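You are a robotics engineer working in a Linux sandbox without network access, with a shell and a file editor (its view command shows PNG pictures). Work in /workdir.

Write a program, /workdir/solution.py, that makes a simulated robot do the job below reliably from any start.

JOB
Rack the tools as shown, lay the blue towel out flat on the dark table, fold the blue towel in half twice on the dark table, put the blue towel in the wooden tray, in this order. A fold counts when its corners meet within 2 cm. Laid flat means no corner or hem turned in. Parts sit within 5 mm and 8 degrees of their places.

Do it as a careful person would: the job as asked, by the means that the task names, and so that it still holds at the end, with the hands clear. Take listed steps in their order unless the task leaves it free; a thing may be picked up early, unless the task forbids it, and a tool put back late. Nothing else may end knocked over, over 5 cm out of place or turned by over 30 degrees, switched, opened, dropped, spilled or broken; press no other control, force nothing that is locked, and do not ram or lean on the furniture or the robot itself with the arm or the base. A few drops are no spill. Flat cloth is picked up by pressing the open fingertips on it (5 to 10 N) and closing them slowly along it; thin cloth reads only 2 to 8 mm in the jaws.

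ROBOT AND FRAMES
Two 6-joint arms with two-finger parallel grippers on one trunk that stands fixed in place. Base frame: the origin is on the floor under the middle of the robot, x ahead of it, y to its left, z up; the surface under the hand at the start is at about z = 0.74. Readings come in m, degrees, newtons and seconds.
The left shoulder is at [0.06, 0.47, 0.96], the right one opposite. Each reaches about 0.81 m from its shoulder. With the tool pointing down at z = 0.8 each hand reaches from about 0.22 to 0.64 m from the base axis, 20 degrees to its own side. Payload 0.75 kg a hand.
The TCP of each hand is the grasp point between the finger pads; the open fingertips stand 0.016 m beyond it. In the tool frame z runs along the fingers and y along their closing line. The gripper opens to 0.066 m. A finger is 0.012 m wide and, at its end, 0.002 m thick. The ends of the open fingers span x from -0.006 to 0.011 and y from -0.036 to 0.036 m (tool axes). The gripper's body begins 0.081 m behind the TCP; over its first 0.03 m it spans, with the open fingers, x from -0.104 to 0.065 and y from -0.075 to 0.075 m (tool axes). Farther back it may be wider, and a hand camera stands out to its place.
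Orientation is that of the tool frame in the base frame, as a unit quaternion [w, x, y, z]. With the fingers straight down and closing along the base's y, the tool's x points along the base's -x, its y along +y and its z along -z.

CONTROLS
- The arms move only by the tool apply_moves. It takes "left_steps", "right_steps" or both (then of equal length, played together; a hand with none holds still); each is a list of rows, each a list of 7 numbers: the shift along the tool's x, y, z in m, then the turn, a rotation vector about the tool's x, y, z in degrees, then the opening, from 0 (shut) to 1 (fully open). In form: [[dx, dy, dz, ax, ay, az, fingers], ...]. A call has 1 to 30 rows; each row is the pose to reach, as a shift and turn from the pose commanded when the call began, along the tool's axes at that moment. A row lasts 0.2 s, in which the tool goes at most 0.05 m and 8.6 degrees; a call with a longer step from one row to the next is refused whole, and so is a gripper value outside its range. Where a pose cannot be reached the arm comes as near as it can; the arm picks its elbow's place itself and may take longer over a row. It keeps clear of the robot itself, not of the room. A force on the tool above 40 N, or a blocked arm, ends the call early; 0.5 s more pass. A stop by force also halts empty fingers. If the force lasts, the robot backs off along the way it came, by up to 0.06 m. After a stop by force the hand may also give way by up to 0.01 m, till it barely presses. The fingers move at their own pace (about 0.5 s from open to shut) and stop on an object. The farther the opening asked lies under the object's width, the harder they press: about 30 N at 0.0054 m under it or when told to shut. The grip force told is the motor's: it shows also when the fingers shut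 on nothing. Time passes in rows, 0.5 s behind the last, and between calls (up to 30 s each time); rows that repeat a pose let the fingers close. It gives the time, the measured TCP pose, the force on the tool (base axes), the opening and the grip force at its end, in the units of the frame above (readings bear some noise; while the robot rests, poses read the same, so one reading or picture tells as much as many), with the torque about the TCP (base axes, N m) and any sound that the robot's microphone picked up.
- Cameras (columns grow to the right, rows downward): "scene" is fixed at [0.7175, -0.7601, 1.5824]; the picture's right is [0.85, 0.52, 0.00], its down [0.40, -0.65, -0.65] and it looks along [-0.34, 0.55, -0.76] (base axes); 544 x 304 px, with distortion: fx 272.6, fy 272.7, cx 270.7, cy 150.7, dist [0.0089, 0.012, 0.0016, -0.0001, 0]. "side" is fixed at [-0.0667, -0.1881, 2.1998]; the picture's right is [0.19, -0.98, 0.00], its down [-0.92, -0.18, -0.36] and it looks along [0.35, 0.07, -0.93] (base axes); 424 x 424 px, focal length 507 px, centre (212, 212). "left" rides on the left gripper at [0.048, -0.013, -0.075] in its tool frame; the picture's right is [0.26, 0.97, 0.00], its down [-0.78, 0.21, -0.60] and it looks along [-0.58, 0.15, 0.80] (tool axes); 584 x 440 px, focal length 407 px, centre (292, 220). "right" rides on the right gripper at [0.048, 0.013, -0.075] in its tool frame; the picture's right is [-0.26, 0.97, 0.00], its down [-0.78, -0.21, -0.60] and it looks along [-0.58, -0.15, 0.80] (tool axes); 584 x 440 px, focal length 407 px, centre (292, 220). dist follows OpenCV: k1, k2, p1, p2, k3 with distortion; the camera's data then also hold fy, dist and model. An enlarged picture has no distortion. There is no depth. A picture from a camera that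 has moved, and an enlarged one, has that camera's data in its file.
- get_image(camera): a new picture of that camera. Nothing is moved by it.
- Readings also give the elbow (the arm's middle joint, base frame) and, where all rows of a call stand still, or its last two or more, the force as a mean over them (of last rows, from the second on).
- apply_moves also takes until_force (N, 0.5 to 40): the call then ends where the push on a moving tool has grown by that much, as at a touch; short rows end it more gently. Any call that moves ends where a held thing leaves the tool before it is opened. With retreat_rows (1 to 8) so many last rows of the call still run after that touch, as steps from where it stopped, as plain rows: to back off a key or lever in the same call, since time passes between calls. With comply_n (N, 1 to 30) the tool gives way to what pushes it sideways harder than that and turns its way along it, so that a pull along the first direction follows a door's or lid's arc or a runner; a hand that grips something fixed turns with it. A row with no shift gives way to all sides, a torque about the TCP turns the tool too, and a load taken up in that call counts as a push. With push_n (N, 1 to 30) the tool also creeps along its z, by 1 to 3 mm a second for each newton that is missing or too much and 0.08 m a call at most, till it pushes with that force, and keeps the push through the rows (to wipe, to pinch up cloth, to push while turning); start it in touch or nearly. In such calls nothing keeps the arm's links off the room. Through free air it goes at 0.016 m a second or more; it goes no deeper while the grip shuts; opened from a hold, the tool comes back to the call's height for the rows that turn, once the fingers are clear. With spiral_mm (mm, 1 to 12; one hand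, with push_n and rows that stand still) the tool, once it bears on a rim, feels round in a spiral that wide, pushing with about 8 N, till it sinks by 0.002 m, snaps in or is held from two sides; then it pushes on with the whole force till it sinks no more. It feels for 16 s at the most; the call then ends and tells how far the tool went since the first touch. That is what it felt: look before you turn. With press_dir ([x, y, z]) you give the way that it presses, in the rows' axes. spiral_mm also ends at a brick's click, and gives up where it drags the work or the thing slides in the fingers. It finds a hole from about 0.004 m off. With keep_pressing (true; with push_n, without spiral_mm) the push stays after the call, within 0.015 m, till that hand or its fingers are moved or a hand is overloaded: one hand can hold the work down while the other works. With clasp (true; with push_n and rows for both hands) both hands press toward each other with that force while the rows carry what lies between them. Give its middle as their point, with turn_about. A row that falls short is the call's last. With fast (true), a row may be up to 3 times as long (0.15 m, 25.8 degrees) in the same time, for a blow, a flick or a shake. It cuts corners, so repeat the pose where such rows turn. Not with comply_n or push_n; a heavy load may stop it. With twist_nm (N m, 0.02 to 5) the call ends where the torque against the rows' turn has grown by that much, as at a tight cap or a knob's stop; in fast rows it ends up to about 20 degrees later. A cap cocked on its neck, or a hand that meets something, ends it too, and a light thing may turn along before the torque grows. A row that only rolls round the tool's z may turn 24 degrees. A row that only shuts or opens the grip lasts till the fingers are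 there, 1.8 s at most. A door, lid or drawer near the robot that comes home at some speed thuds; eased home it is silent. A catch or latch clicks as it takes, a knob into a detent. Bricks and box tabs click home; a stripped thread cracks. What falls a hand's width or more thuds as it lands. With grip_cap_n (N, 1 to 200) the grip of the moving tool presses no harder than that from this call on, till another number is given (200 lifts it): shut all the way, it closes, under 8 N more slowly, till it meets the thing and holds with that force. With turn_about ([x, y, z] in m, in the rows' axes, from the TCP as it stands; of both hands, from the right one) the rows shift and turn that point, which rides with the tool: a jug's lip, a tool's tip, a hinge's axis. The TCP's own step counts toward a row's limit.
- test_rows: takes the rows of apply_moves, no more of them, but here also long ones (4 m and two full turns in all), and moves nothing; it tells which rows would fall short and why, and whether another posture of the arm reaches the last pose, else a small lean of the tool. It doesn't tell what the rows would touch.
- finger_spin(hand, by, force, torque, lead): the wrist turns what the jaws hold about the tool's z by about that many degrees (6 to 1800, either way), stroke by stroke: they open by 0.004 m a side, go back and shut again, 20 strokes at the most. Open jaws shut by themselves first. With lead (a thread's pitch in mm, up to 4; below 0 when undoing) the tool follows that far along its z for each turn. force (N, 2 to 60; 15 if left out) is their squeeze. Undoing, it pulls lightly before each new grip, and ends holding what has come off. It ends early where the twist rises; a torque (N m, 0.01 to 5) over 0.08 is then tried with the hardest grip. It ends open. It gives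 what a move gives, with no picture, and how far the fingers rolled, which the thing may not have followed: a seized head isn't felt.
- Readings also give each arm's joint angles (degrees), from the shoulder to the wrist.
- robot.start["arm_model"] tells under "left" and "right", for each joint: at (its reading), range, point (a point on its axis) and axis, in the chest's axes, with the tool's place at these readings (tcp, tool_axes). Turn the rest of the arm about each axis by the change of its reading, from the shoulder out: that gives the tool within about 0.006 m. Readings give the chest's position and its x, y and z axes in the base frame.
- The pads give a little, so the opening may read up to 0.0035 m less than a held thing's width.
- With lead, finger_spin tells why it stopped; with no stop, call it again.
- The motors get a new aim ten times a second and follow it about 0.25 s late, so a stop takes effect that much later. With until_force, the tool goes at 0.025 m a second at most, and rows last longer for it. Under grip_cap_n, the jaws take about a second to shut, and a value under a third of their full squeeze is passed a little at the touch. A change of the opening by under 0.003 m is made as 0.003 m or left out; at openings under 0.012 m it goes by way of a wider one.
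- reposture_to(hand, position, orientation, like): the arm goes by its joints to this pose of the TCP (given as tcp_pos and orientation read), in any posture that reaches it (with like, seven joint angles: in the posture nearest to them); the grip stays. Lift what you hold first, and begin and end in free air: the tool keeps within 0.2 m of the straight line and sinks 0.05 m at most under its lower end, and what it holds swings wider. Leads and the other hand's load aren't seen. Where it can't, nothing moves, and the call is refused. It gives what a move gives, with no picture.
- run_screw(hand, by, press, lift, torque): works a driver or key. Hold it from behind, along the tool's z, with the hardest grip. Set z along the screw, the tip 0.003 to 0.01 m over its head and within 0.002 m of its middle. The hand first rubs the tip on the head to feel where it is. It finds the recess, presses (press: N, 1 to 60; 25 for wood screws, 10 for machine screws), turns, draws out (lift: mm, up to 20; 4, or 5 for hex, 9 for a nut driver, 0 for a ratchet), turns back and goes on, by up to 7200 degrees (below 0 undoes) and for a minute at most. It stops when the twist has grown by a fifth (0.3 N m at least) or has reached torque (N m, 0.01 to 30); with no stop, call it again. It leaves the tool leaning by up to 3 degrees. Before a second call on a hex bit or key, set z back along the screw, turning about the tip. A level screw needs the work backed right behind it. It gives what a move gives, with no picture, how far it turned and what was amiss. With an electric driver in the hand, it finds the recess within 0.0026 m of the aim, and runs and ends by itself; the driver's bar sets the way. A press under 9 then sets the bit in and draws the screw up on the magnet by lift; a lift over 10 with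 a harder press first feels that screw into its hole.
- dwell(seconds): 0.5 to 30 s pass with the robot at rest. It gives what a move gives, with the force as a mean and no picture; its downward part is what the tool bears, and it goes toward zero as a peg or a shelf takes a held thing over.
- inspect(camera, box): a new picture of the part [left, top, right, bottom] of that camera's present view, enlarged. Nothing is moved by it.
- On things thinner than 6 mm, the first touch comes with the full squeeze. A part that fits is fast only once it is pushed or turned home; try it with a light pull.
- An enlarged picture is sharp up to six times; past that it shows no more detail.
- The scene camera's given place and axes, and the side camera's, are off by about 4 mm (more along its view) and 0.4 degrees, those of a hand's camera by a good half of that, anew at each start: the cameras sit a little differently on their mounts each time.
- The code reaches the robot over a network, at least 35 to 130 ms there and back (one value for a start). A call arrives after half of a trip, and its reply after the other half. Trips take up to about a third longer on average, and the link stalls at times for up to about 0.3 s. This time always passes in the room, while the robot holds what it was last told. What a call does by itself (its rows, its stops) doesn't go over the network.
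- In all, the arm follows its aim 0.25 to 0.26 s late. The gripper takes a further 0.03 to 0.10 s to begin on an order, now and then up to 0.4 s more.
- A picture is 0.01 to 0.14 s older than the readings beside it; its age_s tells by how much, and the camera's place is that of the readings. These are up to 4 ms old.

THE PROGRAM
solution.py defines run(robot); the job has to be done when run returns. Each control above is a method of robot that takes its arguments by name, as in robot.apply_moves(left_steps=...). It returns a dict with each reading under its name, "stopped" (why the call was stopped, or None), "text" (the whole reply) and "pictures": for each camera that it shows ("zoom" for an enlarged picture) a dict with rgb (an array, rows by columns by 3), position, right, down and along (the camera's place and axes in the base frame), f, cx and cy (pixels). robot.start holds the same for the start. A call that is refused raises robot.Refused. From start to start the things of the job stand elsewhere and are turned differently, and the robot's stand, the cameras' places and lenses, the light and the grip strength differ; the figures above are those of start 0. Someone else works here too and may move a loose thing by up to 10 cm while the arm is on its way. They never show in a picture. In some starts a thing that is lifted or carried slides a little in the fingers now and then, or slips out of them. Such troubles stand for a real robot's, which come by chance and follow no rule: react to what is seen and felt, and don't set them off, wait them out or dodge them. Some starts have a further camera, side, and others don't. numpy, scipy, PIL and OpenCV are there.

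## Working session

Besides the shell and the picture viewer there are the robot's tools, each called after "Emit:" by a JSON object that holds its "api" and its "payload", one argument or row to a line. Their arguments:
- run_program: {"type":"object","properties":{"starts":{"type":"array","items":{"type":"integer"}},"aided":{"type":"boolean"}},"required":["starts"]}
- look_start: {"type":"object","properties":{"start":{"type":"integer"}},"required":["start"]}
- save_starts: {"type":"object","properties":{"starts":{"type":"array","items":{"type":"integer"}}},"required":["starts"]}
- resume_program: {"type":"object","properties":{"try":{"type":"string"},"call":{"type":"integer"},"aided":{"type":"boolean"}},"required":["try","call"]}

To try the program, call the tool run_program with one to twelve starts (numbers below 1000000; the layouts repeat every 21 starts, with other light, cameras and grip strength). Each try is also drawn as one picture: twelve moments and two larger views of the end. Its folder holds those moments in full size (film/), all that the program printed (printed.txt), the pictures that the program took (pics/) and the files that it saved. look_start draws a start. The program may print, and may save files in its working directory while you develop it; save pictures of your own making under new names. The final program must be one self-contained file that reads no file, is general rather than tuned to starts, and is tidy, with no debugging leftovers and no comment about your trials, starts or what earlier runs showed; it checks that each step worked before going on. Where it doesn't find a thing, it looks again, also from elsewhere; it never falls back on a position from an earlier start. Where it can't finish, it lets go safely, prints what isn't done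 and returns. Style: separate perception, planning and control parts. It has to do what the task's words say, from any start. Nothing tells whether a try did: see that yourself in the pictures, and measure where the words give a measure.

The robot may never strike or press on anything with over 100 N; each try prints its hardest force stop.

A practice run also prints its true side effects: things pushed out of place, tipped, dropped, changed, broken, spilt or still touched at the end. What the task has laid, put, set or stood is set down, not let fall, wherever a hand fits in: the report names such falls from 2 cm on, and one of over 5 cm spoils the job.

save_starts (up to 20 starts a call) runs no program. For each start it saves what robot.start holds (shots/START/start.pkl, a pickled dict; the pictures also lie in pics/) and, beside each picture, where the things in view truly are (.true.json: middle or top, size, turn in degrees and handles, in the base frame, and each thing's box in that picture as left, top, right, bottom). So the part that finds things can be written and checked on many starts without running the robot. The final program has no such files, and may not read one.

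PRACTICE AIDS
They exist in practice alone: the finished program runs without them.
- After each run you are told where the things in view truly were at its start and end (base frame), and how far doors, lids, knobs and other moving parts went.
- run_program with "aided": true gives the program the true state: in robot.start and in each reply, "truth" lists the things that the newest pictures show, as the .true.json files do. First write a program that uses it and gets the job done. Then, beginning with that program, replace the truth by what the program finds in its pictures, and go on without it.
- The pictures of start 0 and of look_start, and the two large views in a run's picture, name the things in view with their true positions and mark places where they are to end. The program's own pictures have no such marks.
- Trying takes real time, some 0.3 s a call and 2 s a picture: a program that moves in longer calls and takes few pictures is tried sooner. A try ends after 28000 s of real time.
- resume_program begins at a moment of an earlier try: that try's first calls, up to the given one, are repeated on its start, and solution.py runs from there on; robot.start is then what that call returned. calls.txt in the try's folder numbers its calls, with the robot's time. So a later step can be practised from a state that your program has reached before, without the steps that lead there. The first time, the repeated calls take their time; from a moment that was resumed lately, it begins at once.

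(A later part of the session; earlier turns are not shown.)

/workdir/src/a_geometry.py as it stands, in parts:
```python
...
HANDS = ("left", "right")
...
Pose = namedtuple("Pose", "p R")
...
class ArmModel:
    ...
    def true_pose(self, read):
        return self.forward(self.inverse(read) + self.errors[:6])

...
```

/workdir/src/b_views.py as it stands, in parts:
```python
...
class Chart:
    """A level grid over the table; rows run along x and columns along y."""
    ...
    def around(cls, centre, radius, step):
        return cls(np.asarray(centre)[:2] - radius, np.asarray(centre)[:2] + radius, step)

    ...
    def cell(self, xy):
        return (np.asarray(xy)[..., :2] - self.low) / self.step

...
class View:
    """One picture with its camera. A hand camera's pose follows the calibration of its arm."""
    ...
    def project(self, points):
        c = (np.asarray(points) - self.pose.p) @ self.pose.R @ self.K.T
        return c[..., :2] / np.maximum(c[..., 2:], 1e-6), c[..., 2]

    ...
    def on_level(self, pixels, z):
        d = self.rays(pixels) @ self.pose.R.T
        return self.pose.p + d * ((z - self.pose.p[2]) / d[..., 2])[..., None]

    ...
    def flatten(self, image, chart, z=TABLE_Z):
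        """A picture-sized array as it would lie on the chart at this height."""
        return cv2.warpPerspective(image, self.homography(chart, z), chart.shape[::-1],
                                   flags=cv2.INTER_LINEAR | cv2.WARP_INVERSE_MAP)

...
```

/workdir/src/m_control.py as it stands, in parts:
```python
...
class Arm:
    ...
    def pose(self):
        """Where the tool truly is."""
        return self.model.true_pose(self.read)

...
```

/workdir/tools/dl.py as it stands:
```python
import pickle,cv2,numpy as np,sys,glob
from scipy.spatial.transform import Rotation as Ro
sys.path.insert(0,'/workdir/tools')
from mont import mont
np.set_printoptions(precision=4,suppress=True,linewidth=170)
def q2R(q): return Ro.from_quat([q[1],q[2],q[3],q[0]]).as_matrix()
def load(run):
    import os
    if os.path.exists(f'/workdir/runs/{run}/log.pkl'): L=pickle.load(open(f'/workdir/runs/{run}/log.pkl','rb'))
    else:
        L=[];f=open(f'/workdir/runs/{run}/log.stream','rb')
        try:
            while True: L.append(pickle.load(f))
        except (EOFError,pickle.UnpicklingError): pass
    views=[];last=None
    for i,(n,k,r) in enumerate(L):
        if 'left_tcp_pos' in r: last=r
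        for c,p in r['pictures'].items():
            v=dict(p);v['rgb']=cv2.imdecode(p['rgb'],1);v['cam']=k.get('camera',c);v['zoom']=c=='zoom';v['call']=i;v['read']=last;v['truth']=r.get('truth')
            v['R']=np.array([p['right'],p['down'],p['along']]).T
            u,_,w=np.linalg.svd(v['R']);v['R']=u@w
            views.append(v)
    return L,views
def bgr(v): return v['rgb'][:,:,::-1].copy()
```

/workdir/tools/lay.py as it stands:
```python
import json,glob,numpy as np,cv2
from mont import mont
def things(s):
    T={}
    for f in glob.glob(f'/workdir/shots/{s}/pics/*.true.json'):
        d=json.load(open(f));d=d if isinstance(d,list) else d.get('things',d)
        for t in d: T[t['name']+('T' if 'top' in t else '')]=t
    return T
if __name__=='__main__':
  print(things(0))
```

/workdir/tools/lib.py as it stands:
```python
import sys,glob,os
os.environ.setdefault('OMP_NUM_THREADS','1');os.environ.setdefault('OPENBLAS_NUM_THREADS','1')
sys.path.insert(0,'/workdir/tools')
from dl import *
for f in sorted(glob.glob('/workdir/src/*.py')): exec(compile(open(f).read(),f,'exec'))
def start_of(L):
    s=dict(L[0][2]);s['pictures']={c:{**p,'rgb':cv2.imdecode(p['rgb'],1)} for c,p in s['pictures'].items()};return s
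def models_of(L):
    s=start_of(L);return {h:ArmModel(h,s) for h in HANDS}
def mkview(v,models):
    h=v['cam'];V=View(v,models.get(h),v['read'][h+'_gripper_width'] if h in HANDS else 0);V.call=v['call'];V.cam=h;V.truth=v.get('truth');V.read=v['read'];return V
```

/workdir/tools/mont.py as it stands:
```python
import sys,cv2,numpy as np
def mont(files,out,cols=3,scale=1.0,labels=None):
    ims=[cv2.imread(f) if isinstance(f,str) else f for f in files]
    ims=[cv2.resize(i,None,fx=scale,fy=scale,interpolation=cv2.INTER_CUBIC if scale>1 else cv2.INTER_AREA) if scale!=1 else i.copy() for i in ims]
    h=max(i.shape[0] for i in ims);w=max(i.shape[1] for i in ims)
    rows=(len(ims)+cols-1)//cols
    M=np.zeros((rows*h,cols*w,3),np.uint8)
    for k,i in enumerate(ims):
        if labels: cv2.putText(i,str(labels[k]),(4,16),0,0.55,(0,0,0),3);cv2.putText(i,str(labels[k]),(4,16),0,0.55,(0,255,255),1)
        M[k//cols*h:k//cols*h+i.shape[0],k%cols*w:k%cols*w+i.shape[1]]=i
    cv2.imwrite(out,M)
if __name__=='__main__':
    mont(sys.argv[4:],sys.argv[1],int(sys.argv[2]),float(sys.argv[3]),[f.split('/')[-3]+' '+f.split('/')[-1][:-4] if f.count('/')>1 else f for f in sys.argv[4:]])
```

View /workdir/view/a.png

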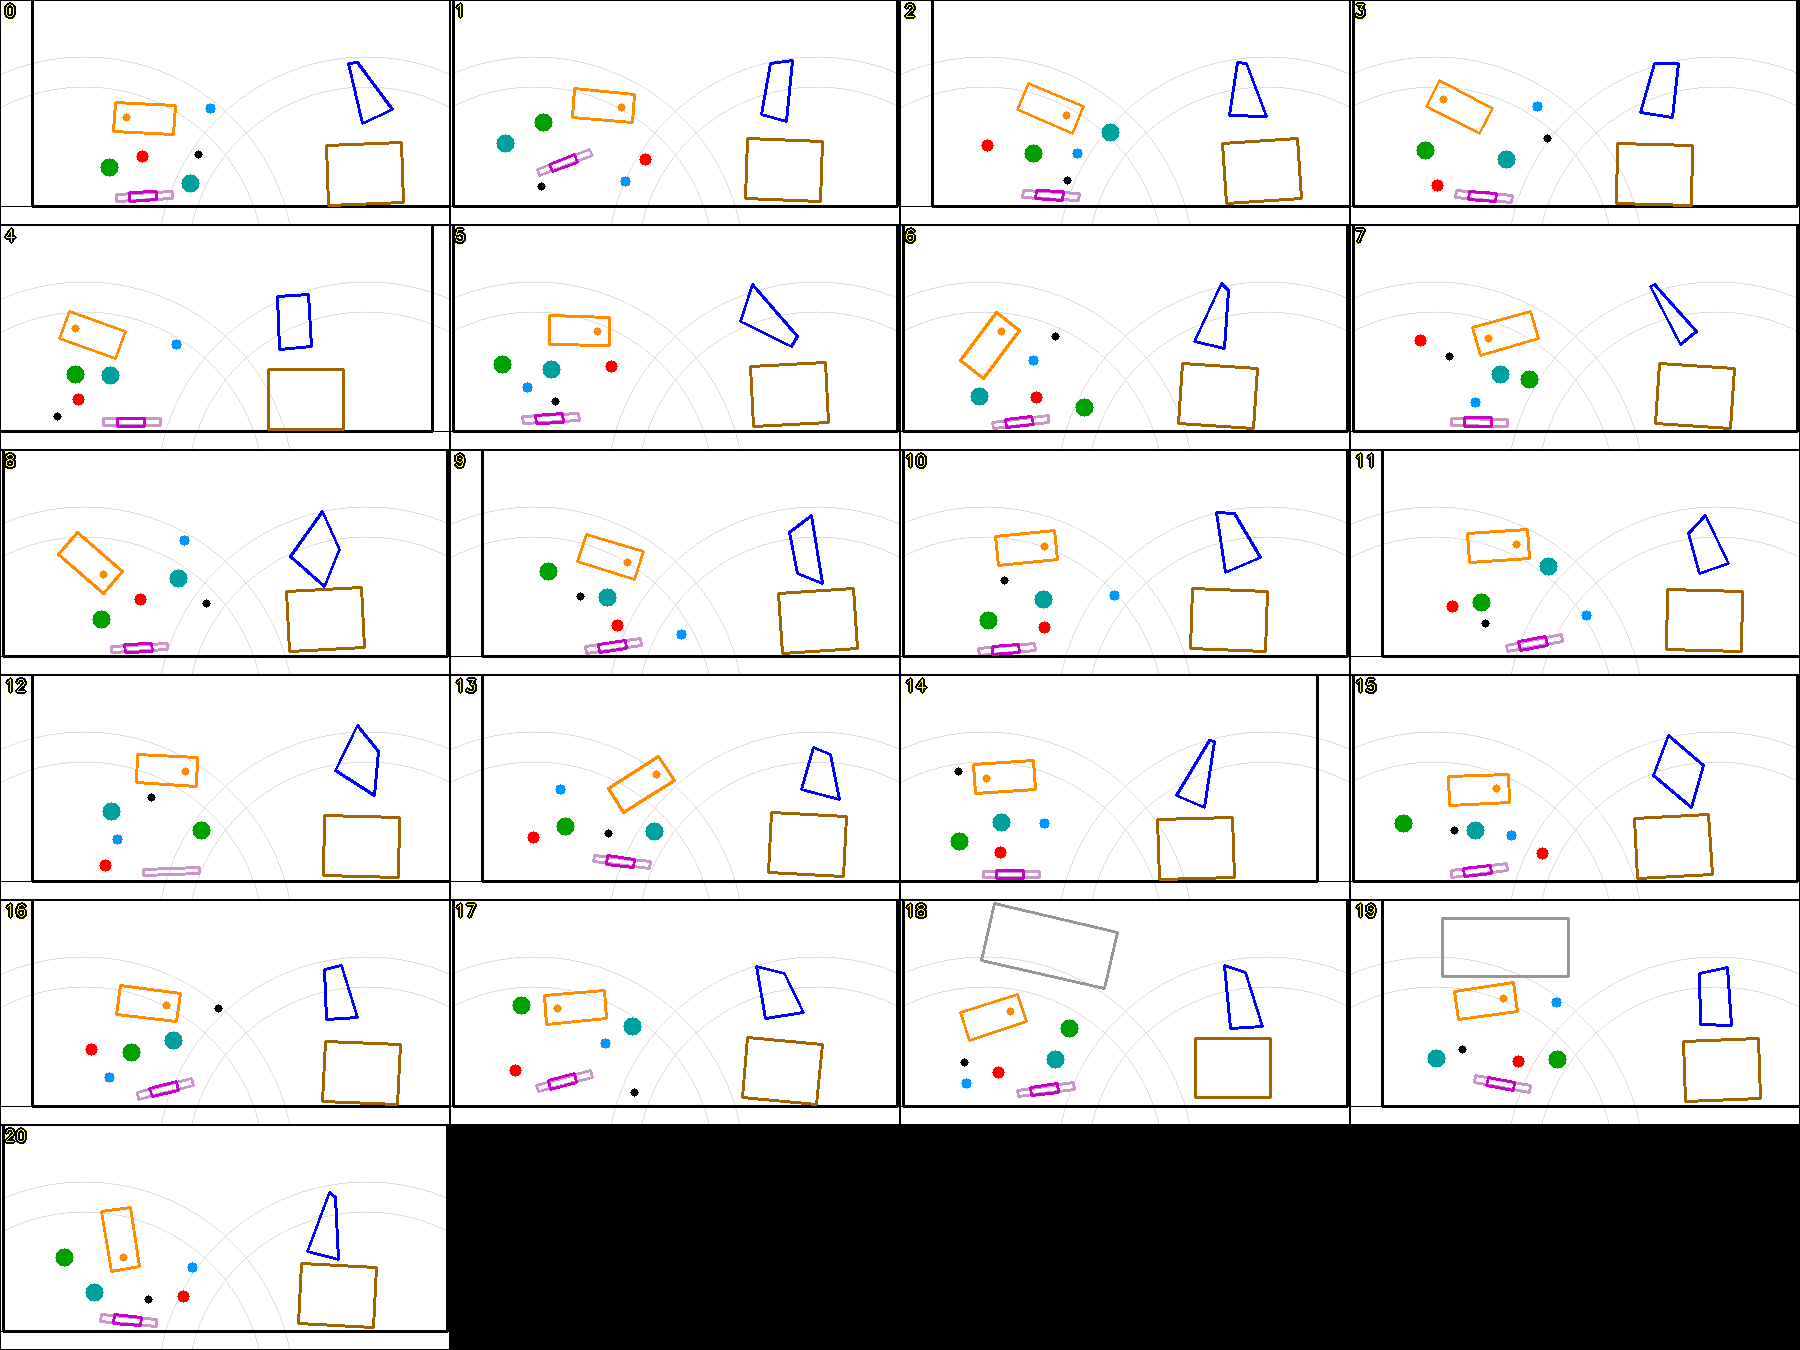

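```bash
cd /workdir && cat >> tools/lib.py <<'E'

def allviews(run,cams=HANDS):
    L,V=load(run);M=models_of(L)
    e=[r['errors'] for _,_,r in L if 'errors' in r]
    if e:
        for h in HANDS: M[h].errors=e[-1][h]
    elif os.path.exists(f'/workdir/runs/{run}/cal.pkl'):
        for h,x in pickle.load(open(f'/workdir/runs/{run}/cal.pkl','rb')).items(): M[h].errors=x
    return L,M,{v['call']:mkview(v,M) for v in V if v['cam'] in cams and v['call']>0 and not v['zoom']}
def tr(v,name):
    for t in v.truth or []:
        if t['name']==name and 'top' not in t: return t
def up(im): return np.ascontiguousarray(im[::-1,::-1,::-1] if im.ndim==3 else im[::-1,::-1])
E
cat > /tmp/a.py <<'E'
import sys;sys.path.insert(0,'/workdir/tools')
from lib import *
L,M,V=allviews('006_start0');ims=[]
for c in (23,51):
    v=V[c];t=tr(v,'blue towel');ch=Chart.around(t['centre'],.18,.0005);im=v.flatten(v.rgb,ch,.742)
    for k,p in enumerate(t['own_corners']):
        q=v.on_level(v.project(np.array(p))[0],.742);cv2.circle(im,tuple(int(a) for a in ch.cell(q)[::-1]),5,(255,0,0),1)
    ims.append(up(im))
mont(ims,'/workdir/view/a.png',2,1)
E
python3 /tmp/a.py
```

```text
(no output)
```

View /workdir/view/a.png

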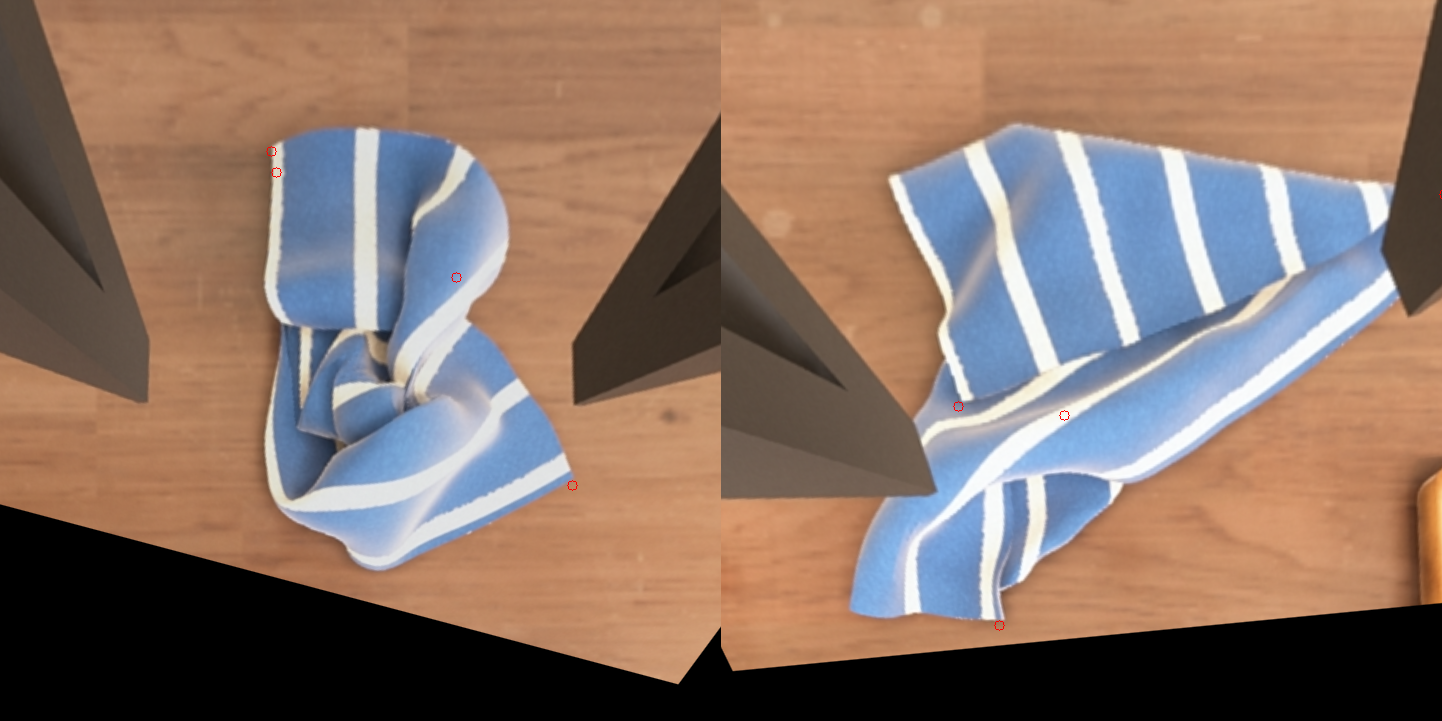

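```bash
cd /workdir && cat > tools/sh.py <<'E'
import sys
from lib import *
# usage: sh.py cols scale run:calls,... ...
cols=int(sys.argv[1]);sc=float(sys.argv[2]);ims=[];lab=[]
for a in sys.argv[3:]:
    run,calls=a.split(':');L,M,V=allviews(run,('left','right','scene','side'));S=[]
    for c in calls.split(','):
        if '-' in c: a,b=c.split('-');S+=range(int(a),int(b or 9999)+1)
        else: S.append(int(c))
    for c in S:
        if c not in V: continue
        v=V[c];im=v.rgb.copy();t=tr(v,'blue towel');hand=v.cam in HANDS
        im=up(im) if hand else im[:,:,::-1].copy()
        if t and not os.environ.get('NOT'):
            for k,p in enumerate(t['own_corners']):
                q,d=v.project(np.array(p))
                if d<=0.01: continue
                q=np.array(v.size)-1-q if hand else q;q=tuple(int(x) for x in q);cv2.circle(im,q,4,(0,0,255),1);cv2.putText(im,str(k),(q[0]+5,q[1]),0,.5,(0,0,255),1)
        ims.append(im);lab.append(f"{run.split('start')[1]}:{c} {v.cam}")
mont(ims,'/workdir/view/a.png',cols,sc,lab)
E
python3 tools/sh.py 3 1 006_start0:38,44,51,36,48,33
```

```text
(no output)
```

View /workdir/view/a.png

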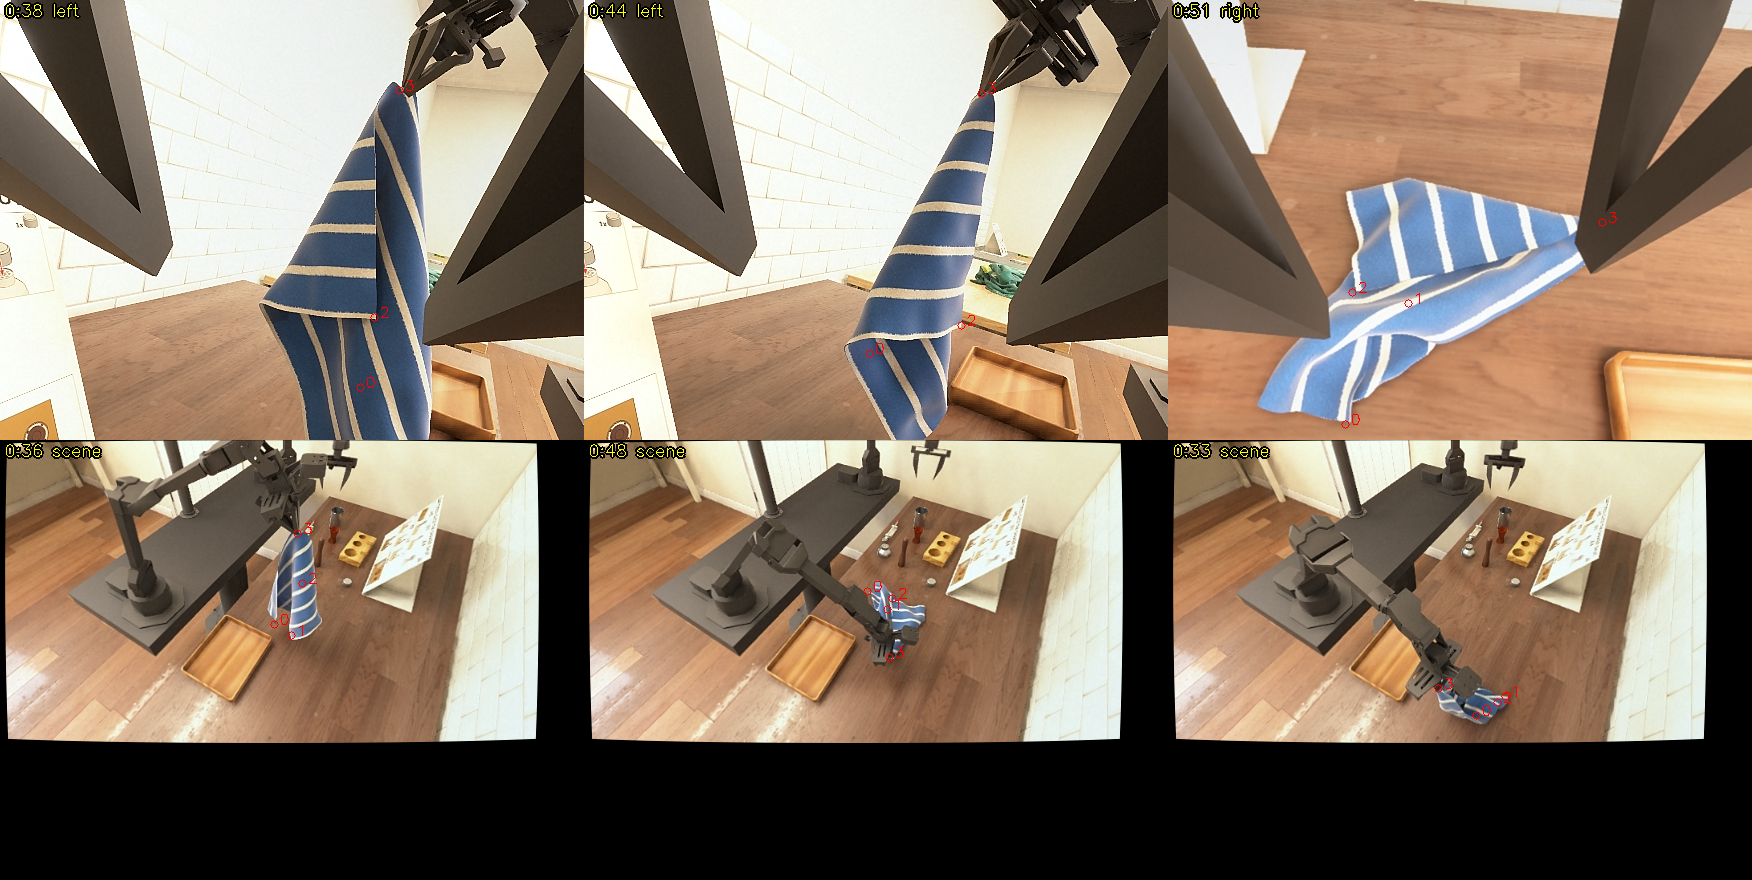

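```bash
cd /workdir && cat > /tmp/a.py <<'E'
import sys;sys.path.insert(0,'/workdir/tools')
from lib import *
L,V0=load('005_start4');M=models_of(L)
for h,x in pickle.load(open('/workdir/runs/004_start4/cal.pkl','rb')).items(): M[h].errors=x
B=[((-.104,.03),(-.025,.025),(-.14,-.081)),((-.03,.03),(-.075,.075),(-.111,-.081)),((-.03,.03),(-.035,.035),(-.2,-.111)),((.03,.075),(-.025,.025),(-.111,-.062))]
ims=[];lab=[]
for v0 in V0:
    if v0['call']<67 or v0['cam'] not in HANDS: continue
    v=mkview(v0,M);o='left' if v.cam=='right' else 'right';r=v.read
    T=M[o].true_pose(Pose(np.array(r[o+'_tcp_pos']),q2R(r[o+'_orientation'])))
    im=(255*(v.rgb/255.)**.6).astype(np.uint8)
    for b in B:
        P=np.array([[x,y,z] for x in b[0] for y in b[1] for z in b[2]]);q,d=v.project(T.p+P@T.R.T)
        for i in range(8):
            for j in range(i):
                if bin(i^j).count('1')==1: cv2.line(im,tuple(q[i].astype(int)),tuple(q[j].astype(int)),(255,0,0),1)
    ims.append(up(im));lab.append((v.call,(T.R.T@(v.pose.p-T.p)).round(2)))
print(lab)
mont(ims[:9],'/workdir/view/a.png',3,1,lab)
E
python3 /tmp/a.py
```

```text
[(67, array([-0.  ,  0.3 , -0.12])), (69, array([-0.21,  0.21, -0.12])), (71, array([-0.3 , -0.  , -0.12])), (73, array([-0.21, -0.21, -0.12])), (75, array([ 0.01, -0.3 , -0.12])), (77, array([-0.3 , -0.01, -0.12])), (78, array([-0.13, -0.04,  0.22])), (80, array([-0.01,  0.3 , -0.11]))]
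```

View /workdir/view/a.png

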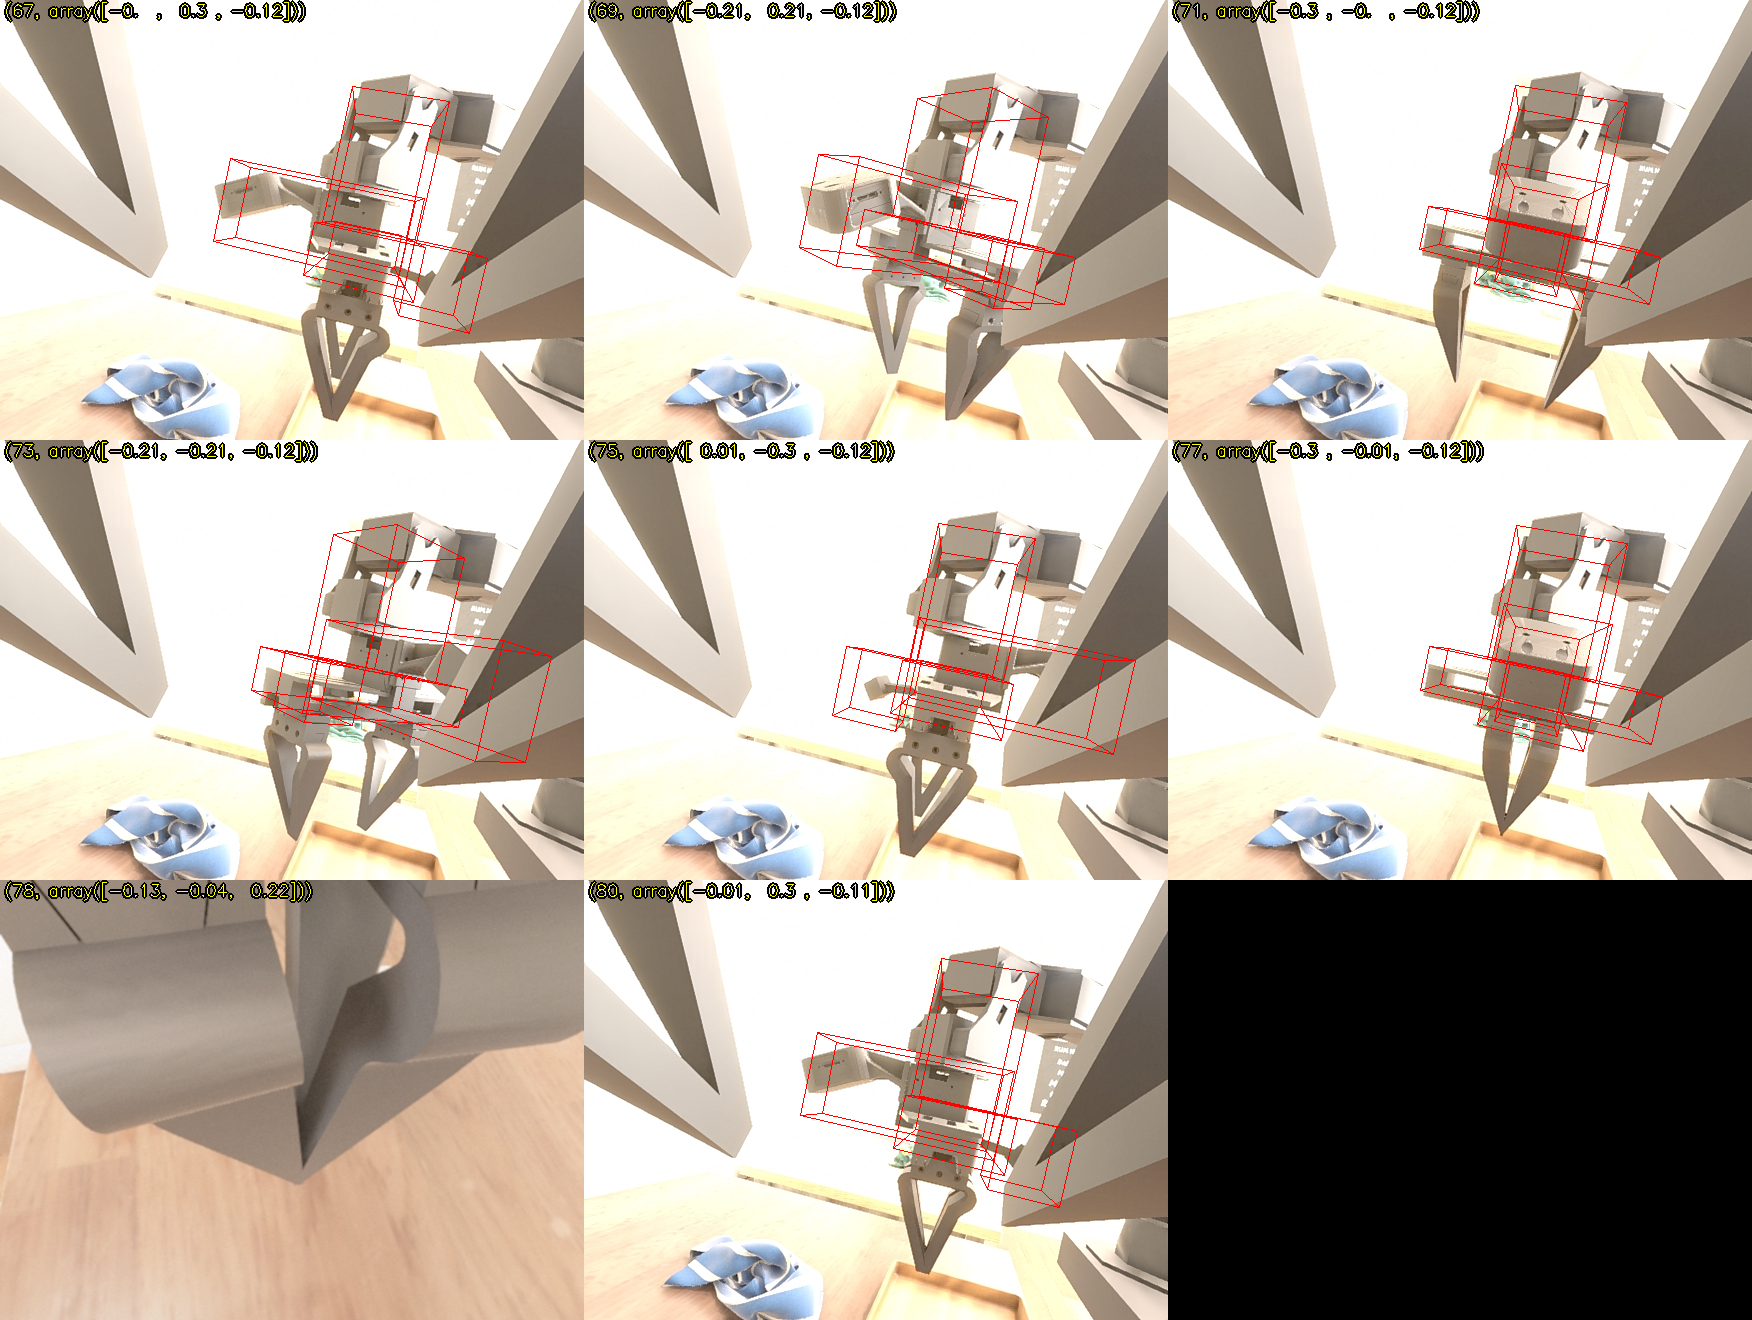

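```bash
cd /workdir && cat > /tmp/a.py <<'E'
import sys;sys.path.insert(0,'/workdir/tools')
from lib import *
from lay import things
ims=[];lab=[]
for s in (0,4,13,1,19,9):
    st=pickle.load(open(f'/workdir/shots/{s}/start.pkl','rb'));T=things(s)['dark tableT'];e=T['top'][1]+.74
    c='side' if s==0 else 'scene'
    v=View(st['pictures'][c]);im=cv2.resize(v.rgb,None,fx=1.6,fy=1.6,interpolation=cv2.INTER_CUBIC)
    def ln(P,col):
        P=np.array(P,float);P=np.concatenate([np.linspace(a,b,30) for a,b in zip(P[:-1],P[1:])]);q,d=v.project(P);cv2.polylines(im,[((q[d>.05]+.5)*1.6).astype(np.int32)],False,col,1)
    ln([(.26,e,.74),(1,e,.74),(1,e-1.48,.74),(.26,e-1.48,.74),(.26,e,.74)],(255,0,0))
    ln([(-.2,.6,.833),(.18,.6,.833),(.18,-.6,.833),(-.2,-.6,.833)],(0,255,0))
    ims.append(im[:,:,::-1]);lab.append((s,e))
mont(ims,'/workdir/view/a.png',2,1,lab)
E
python3 /tmp/a.py
```

```text
(no output)
```

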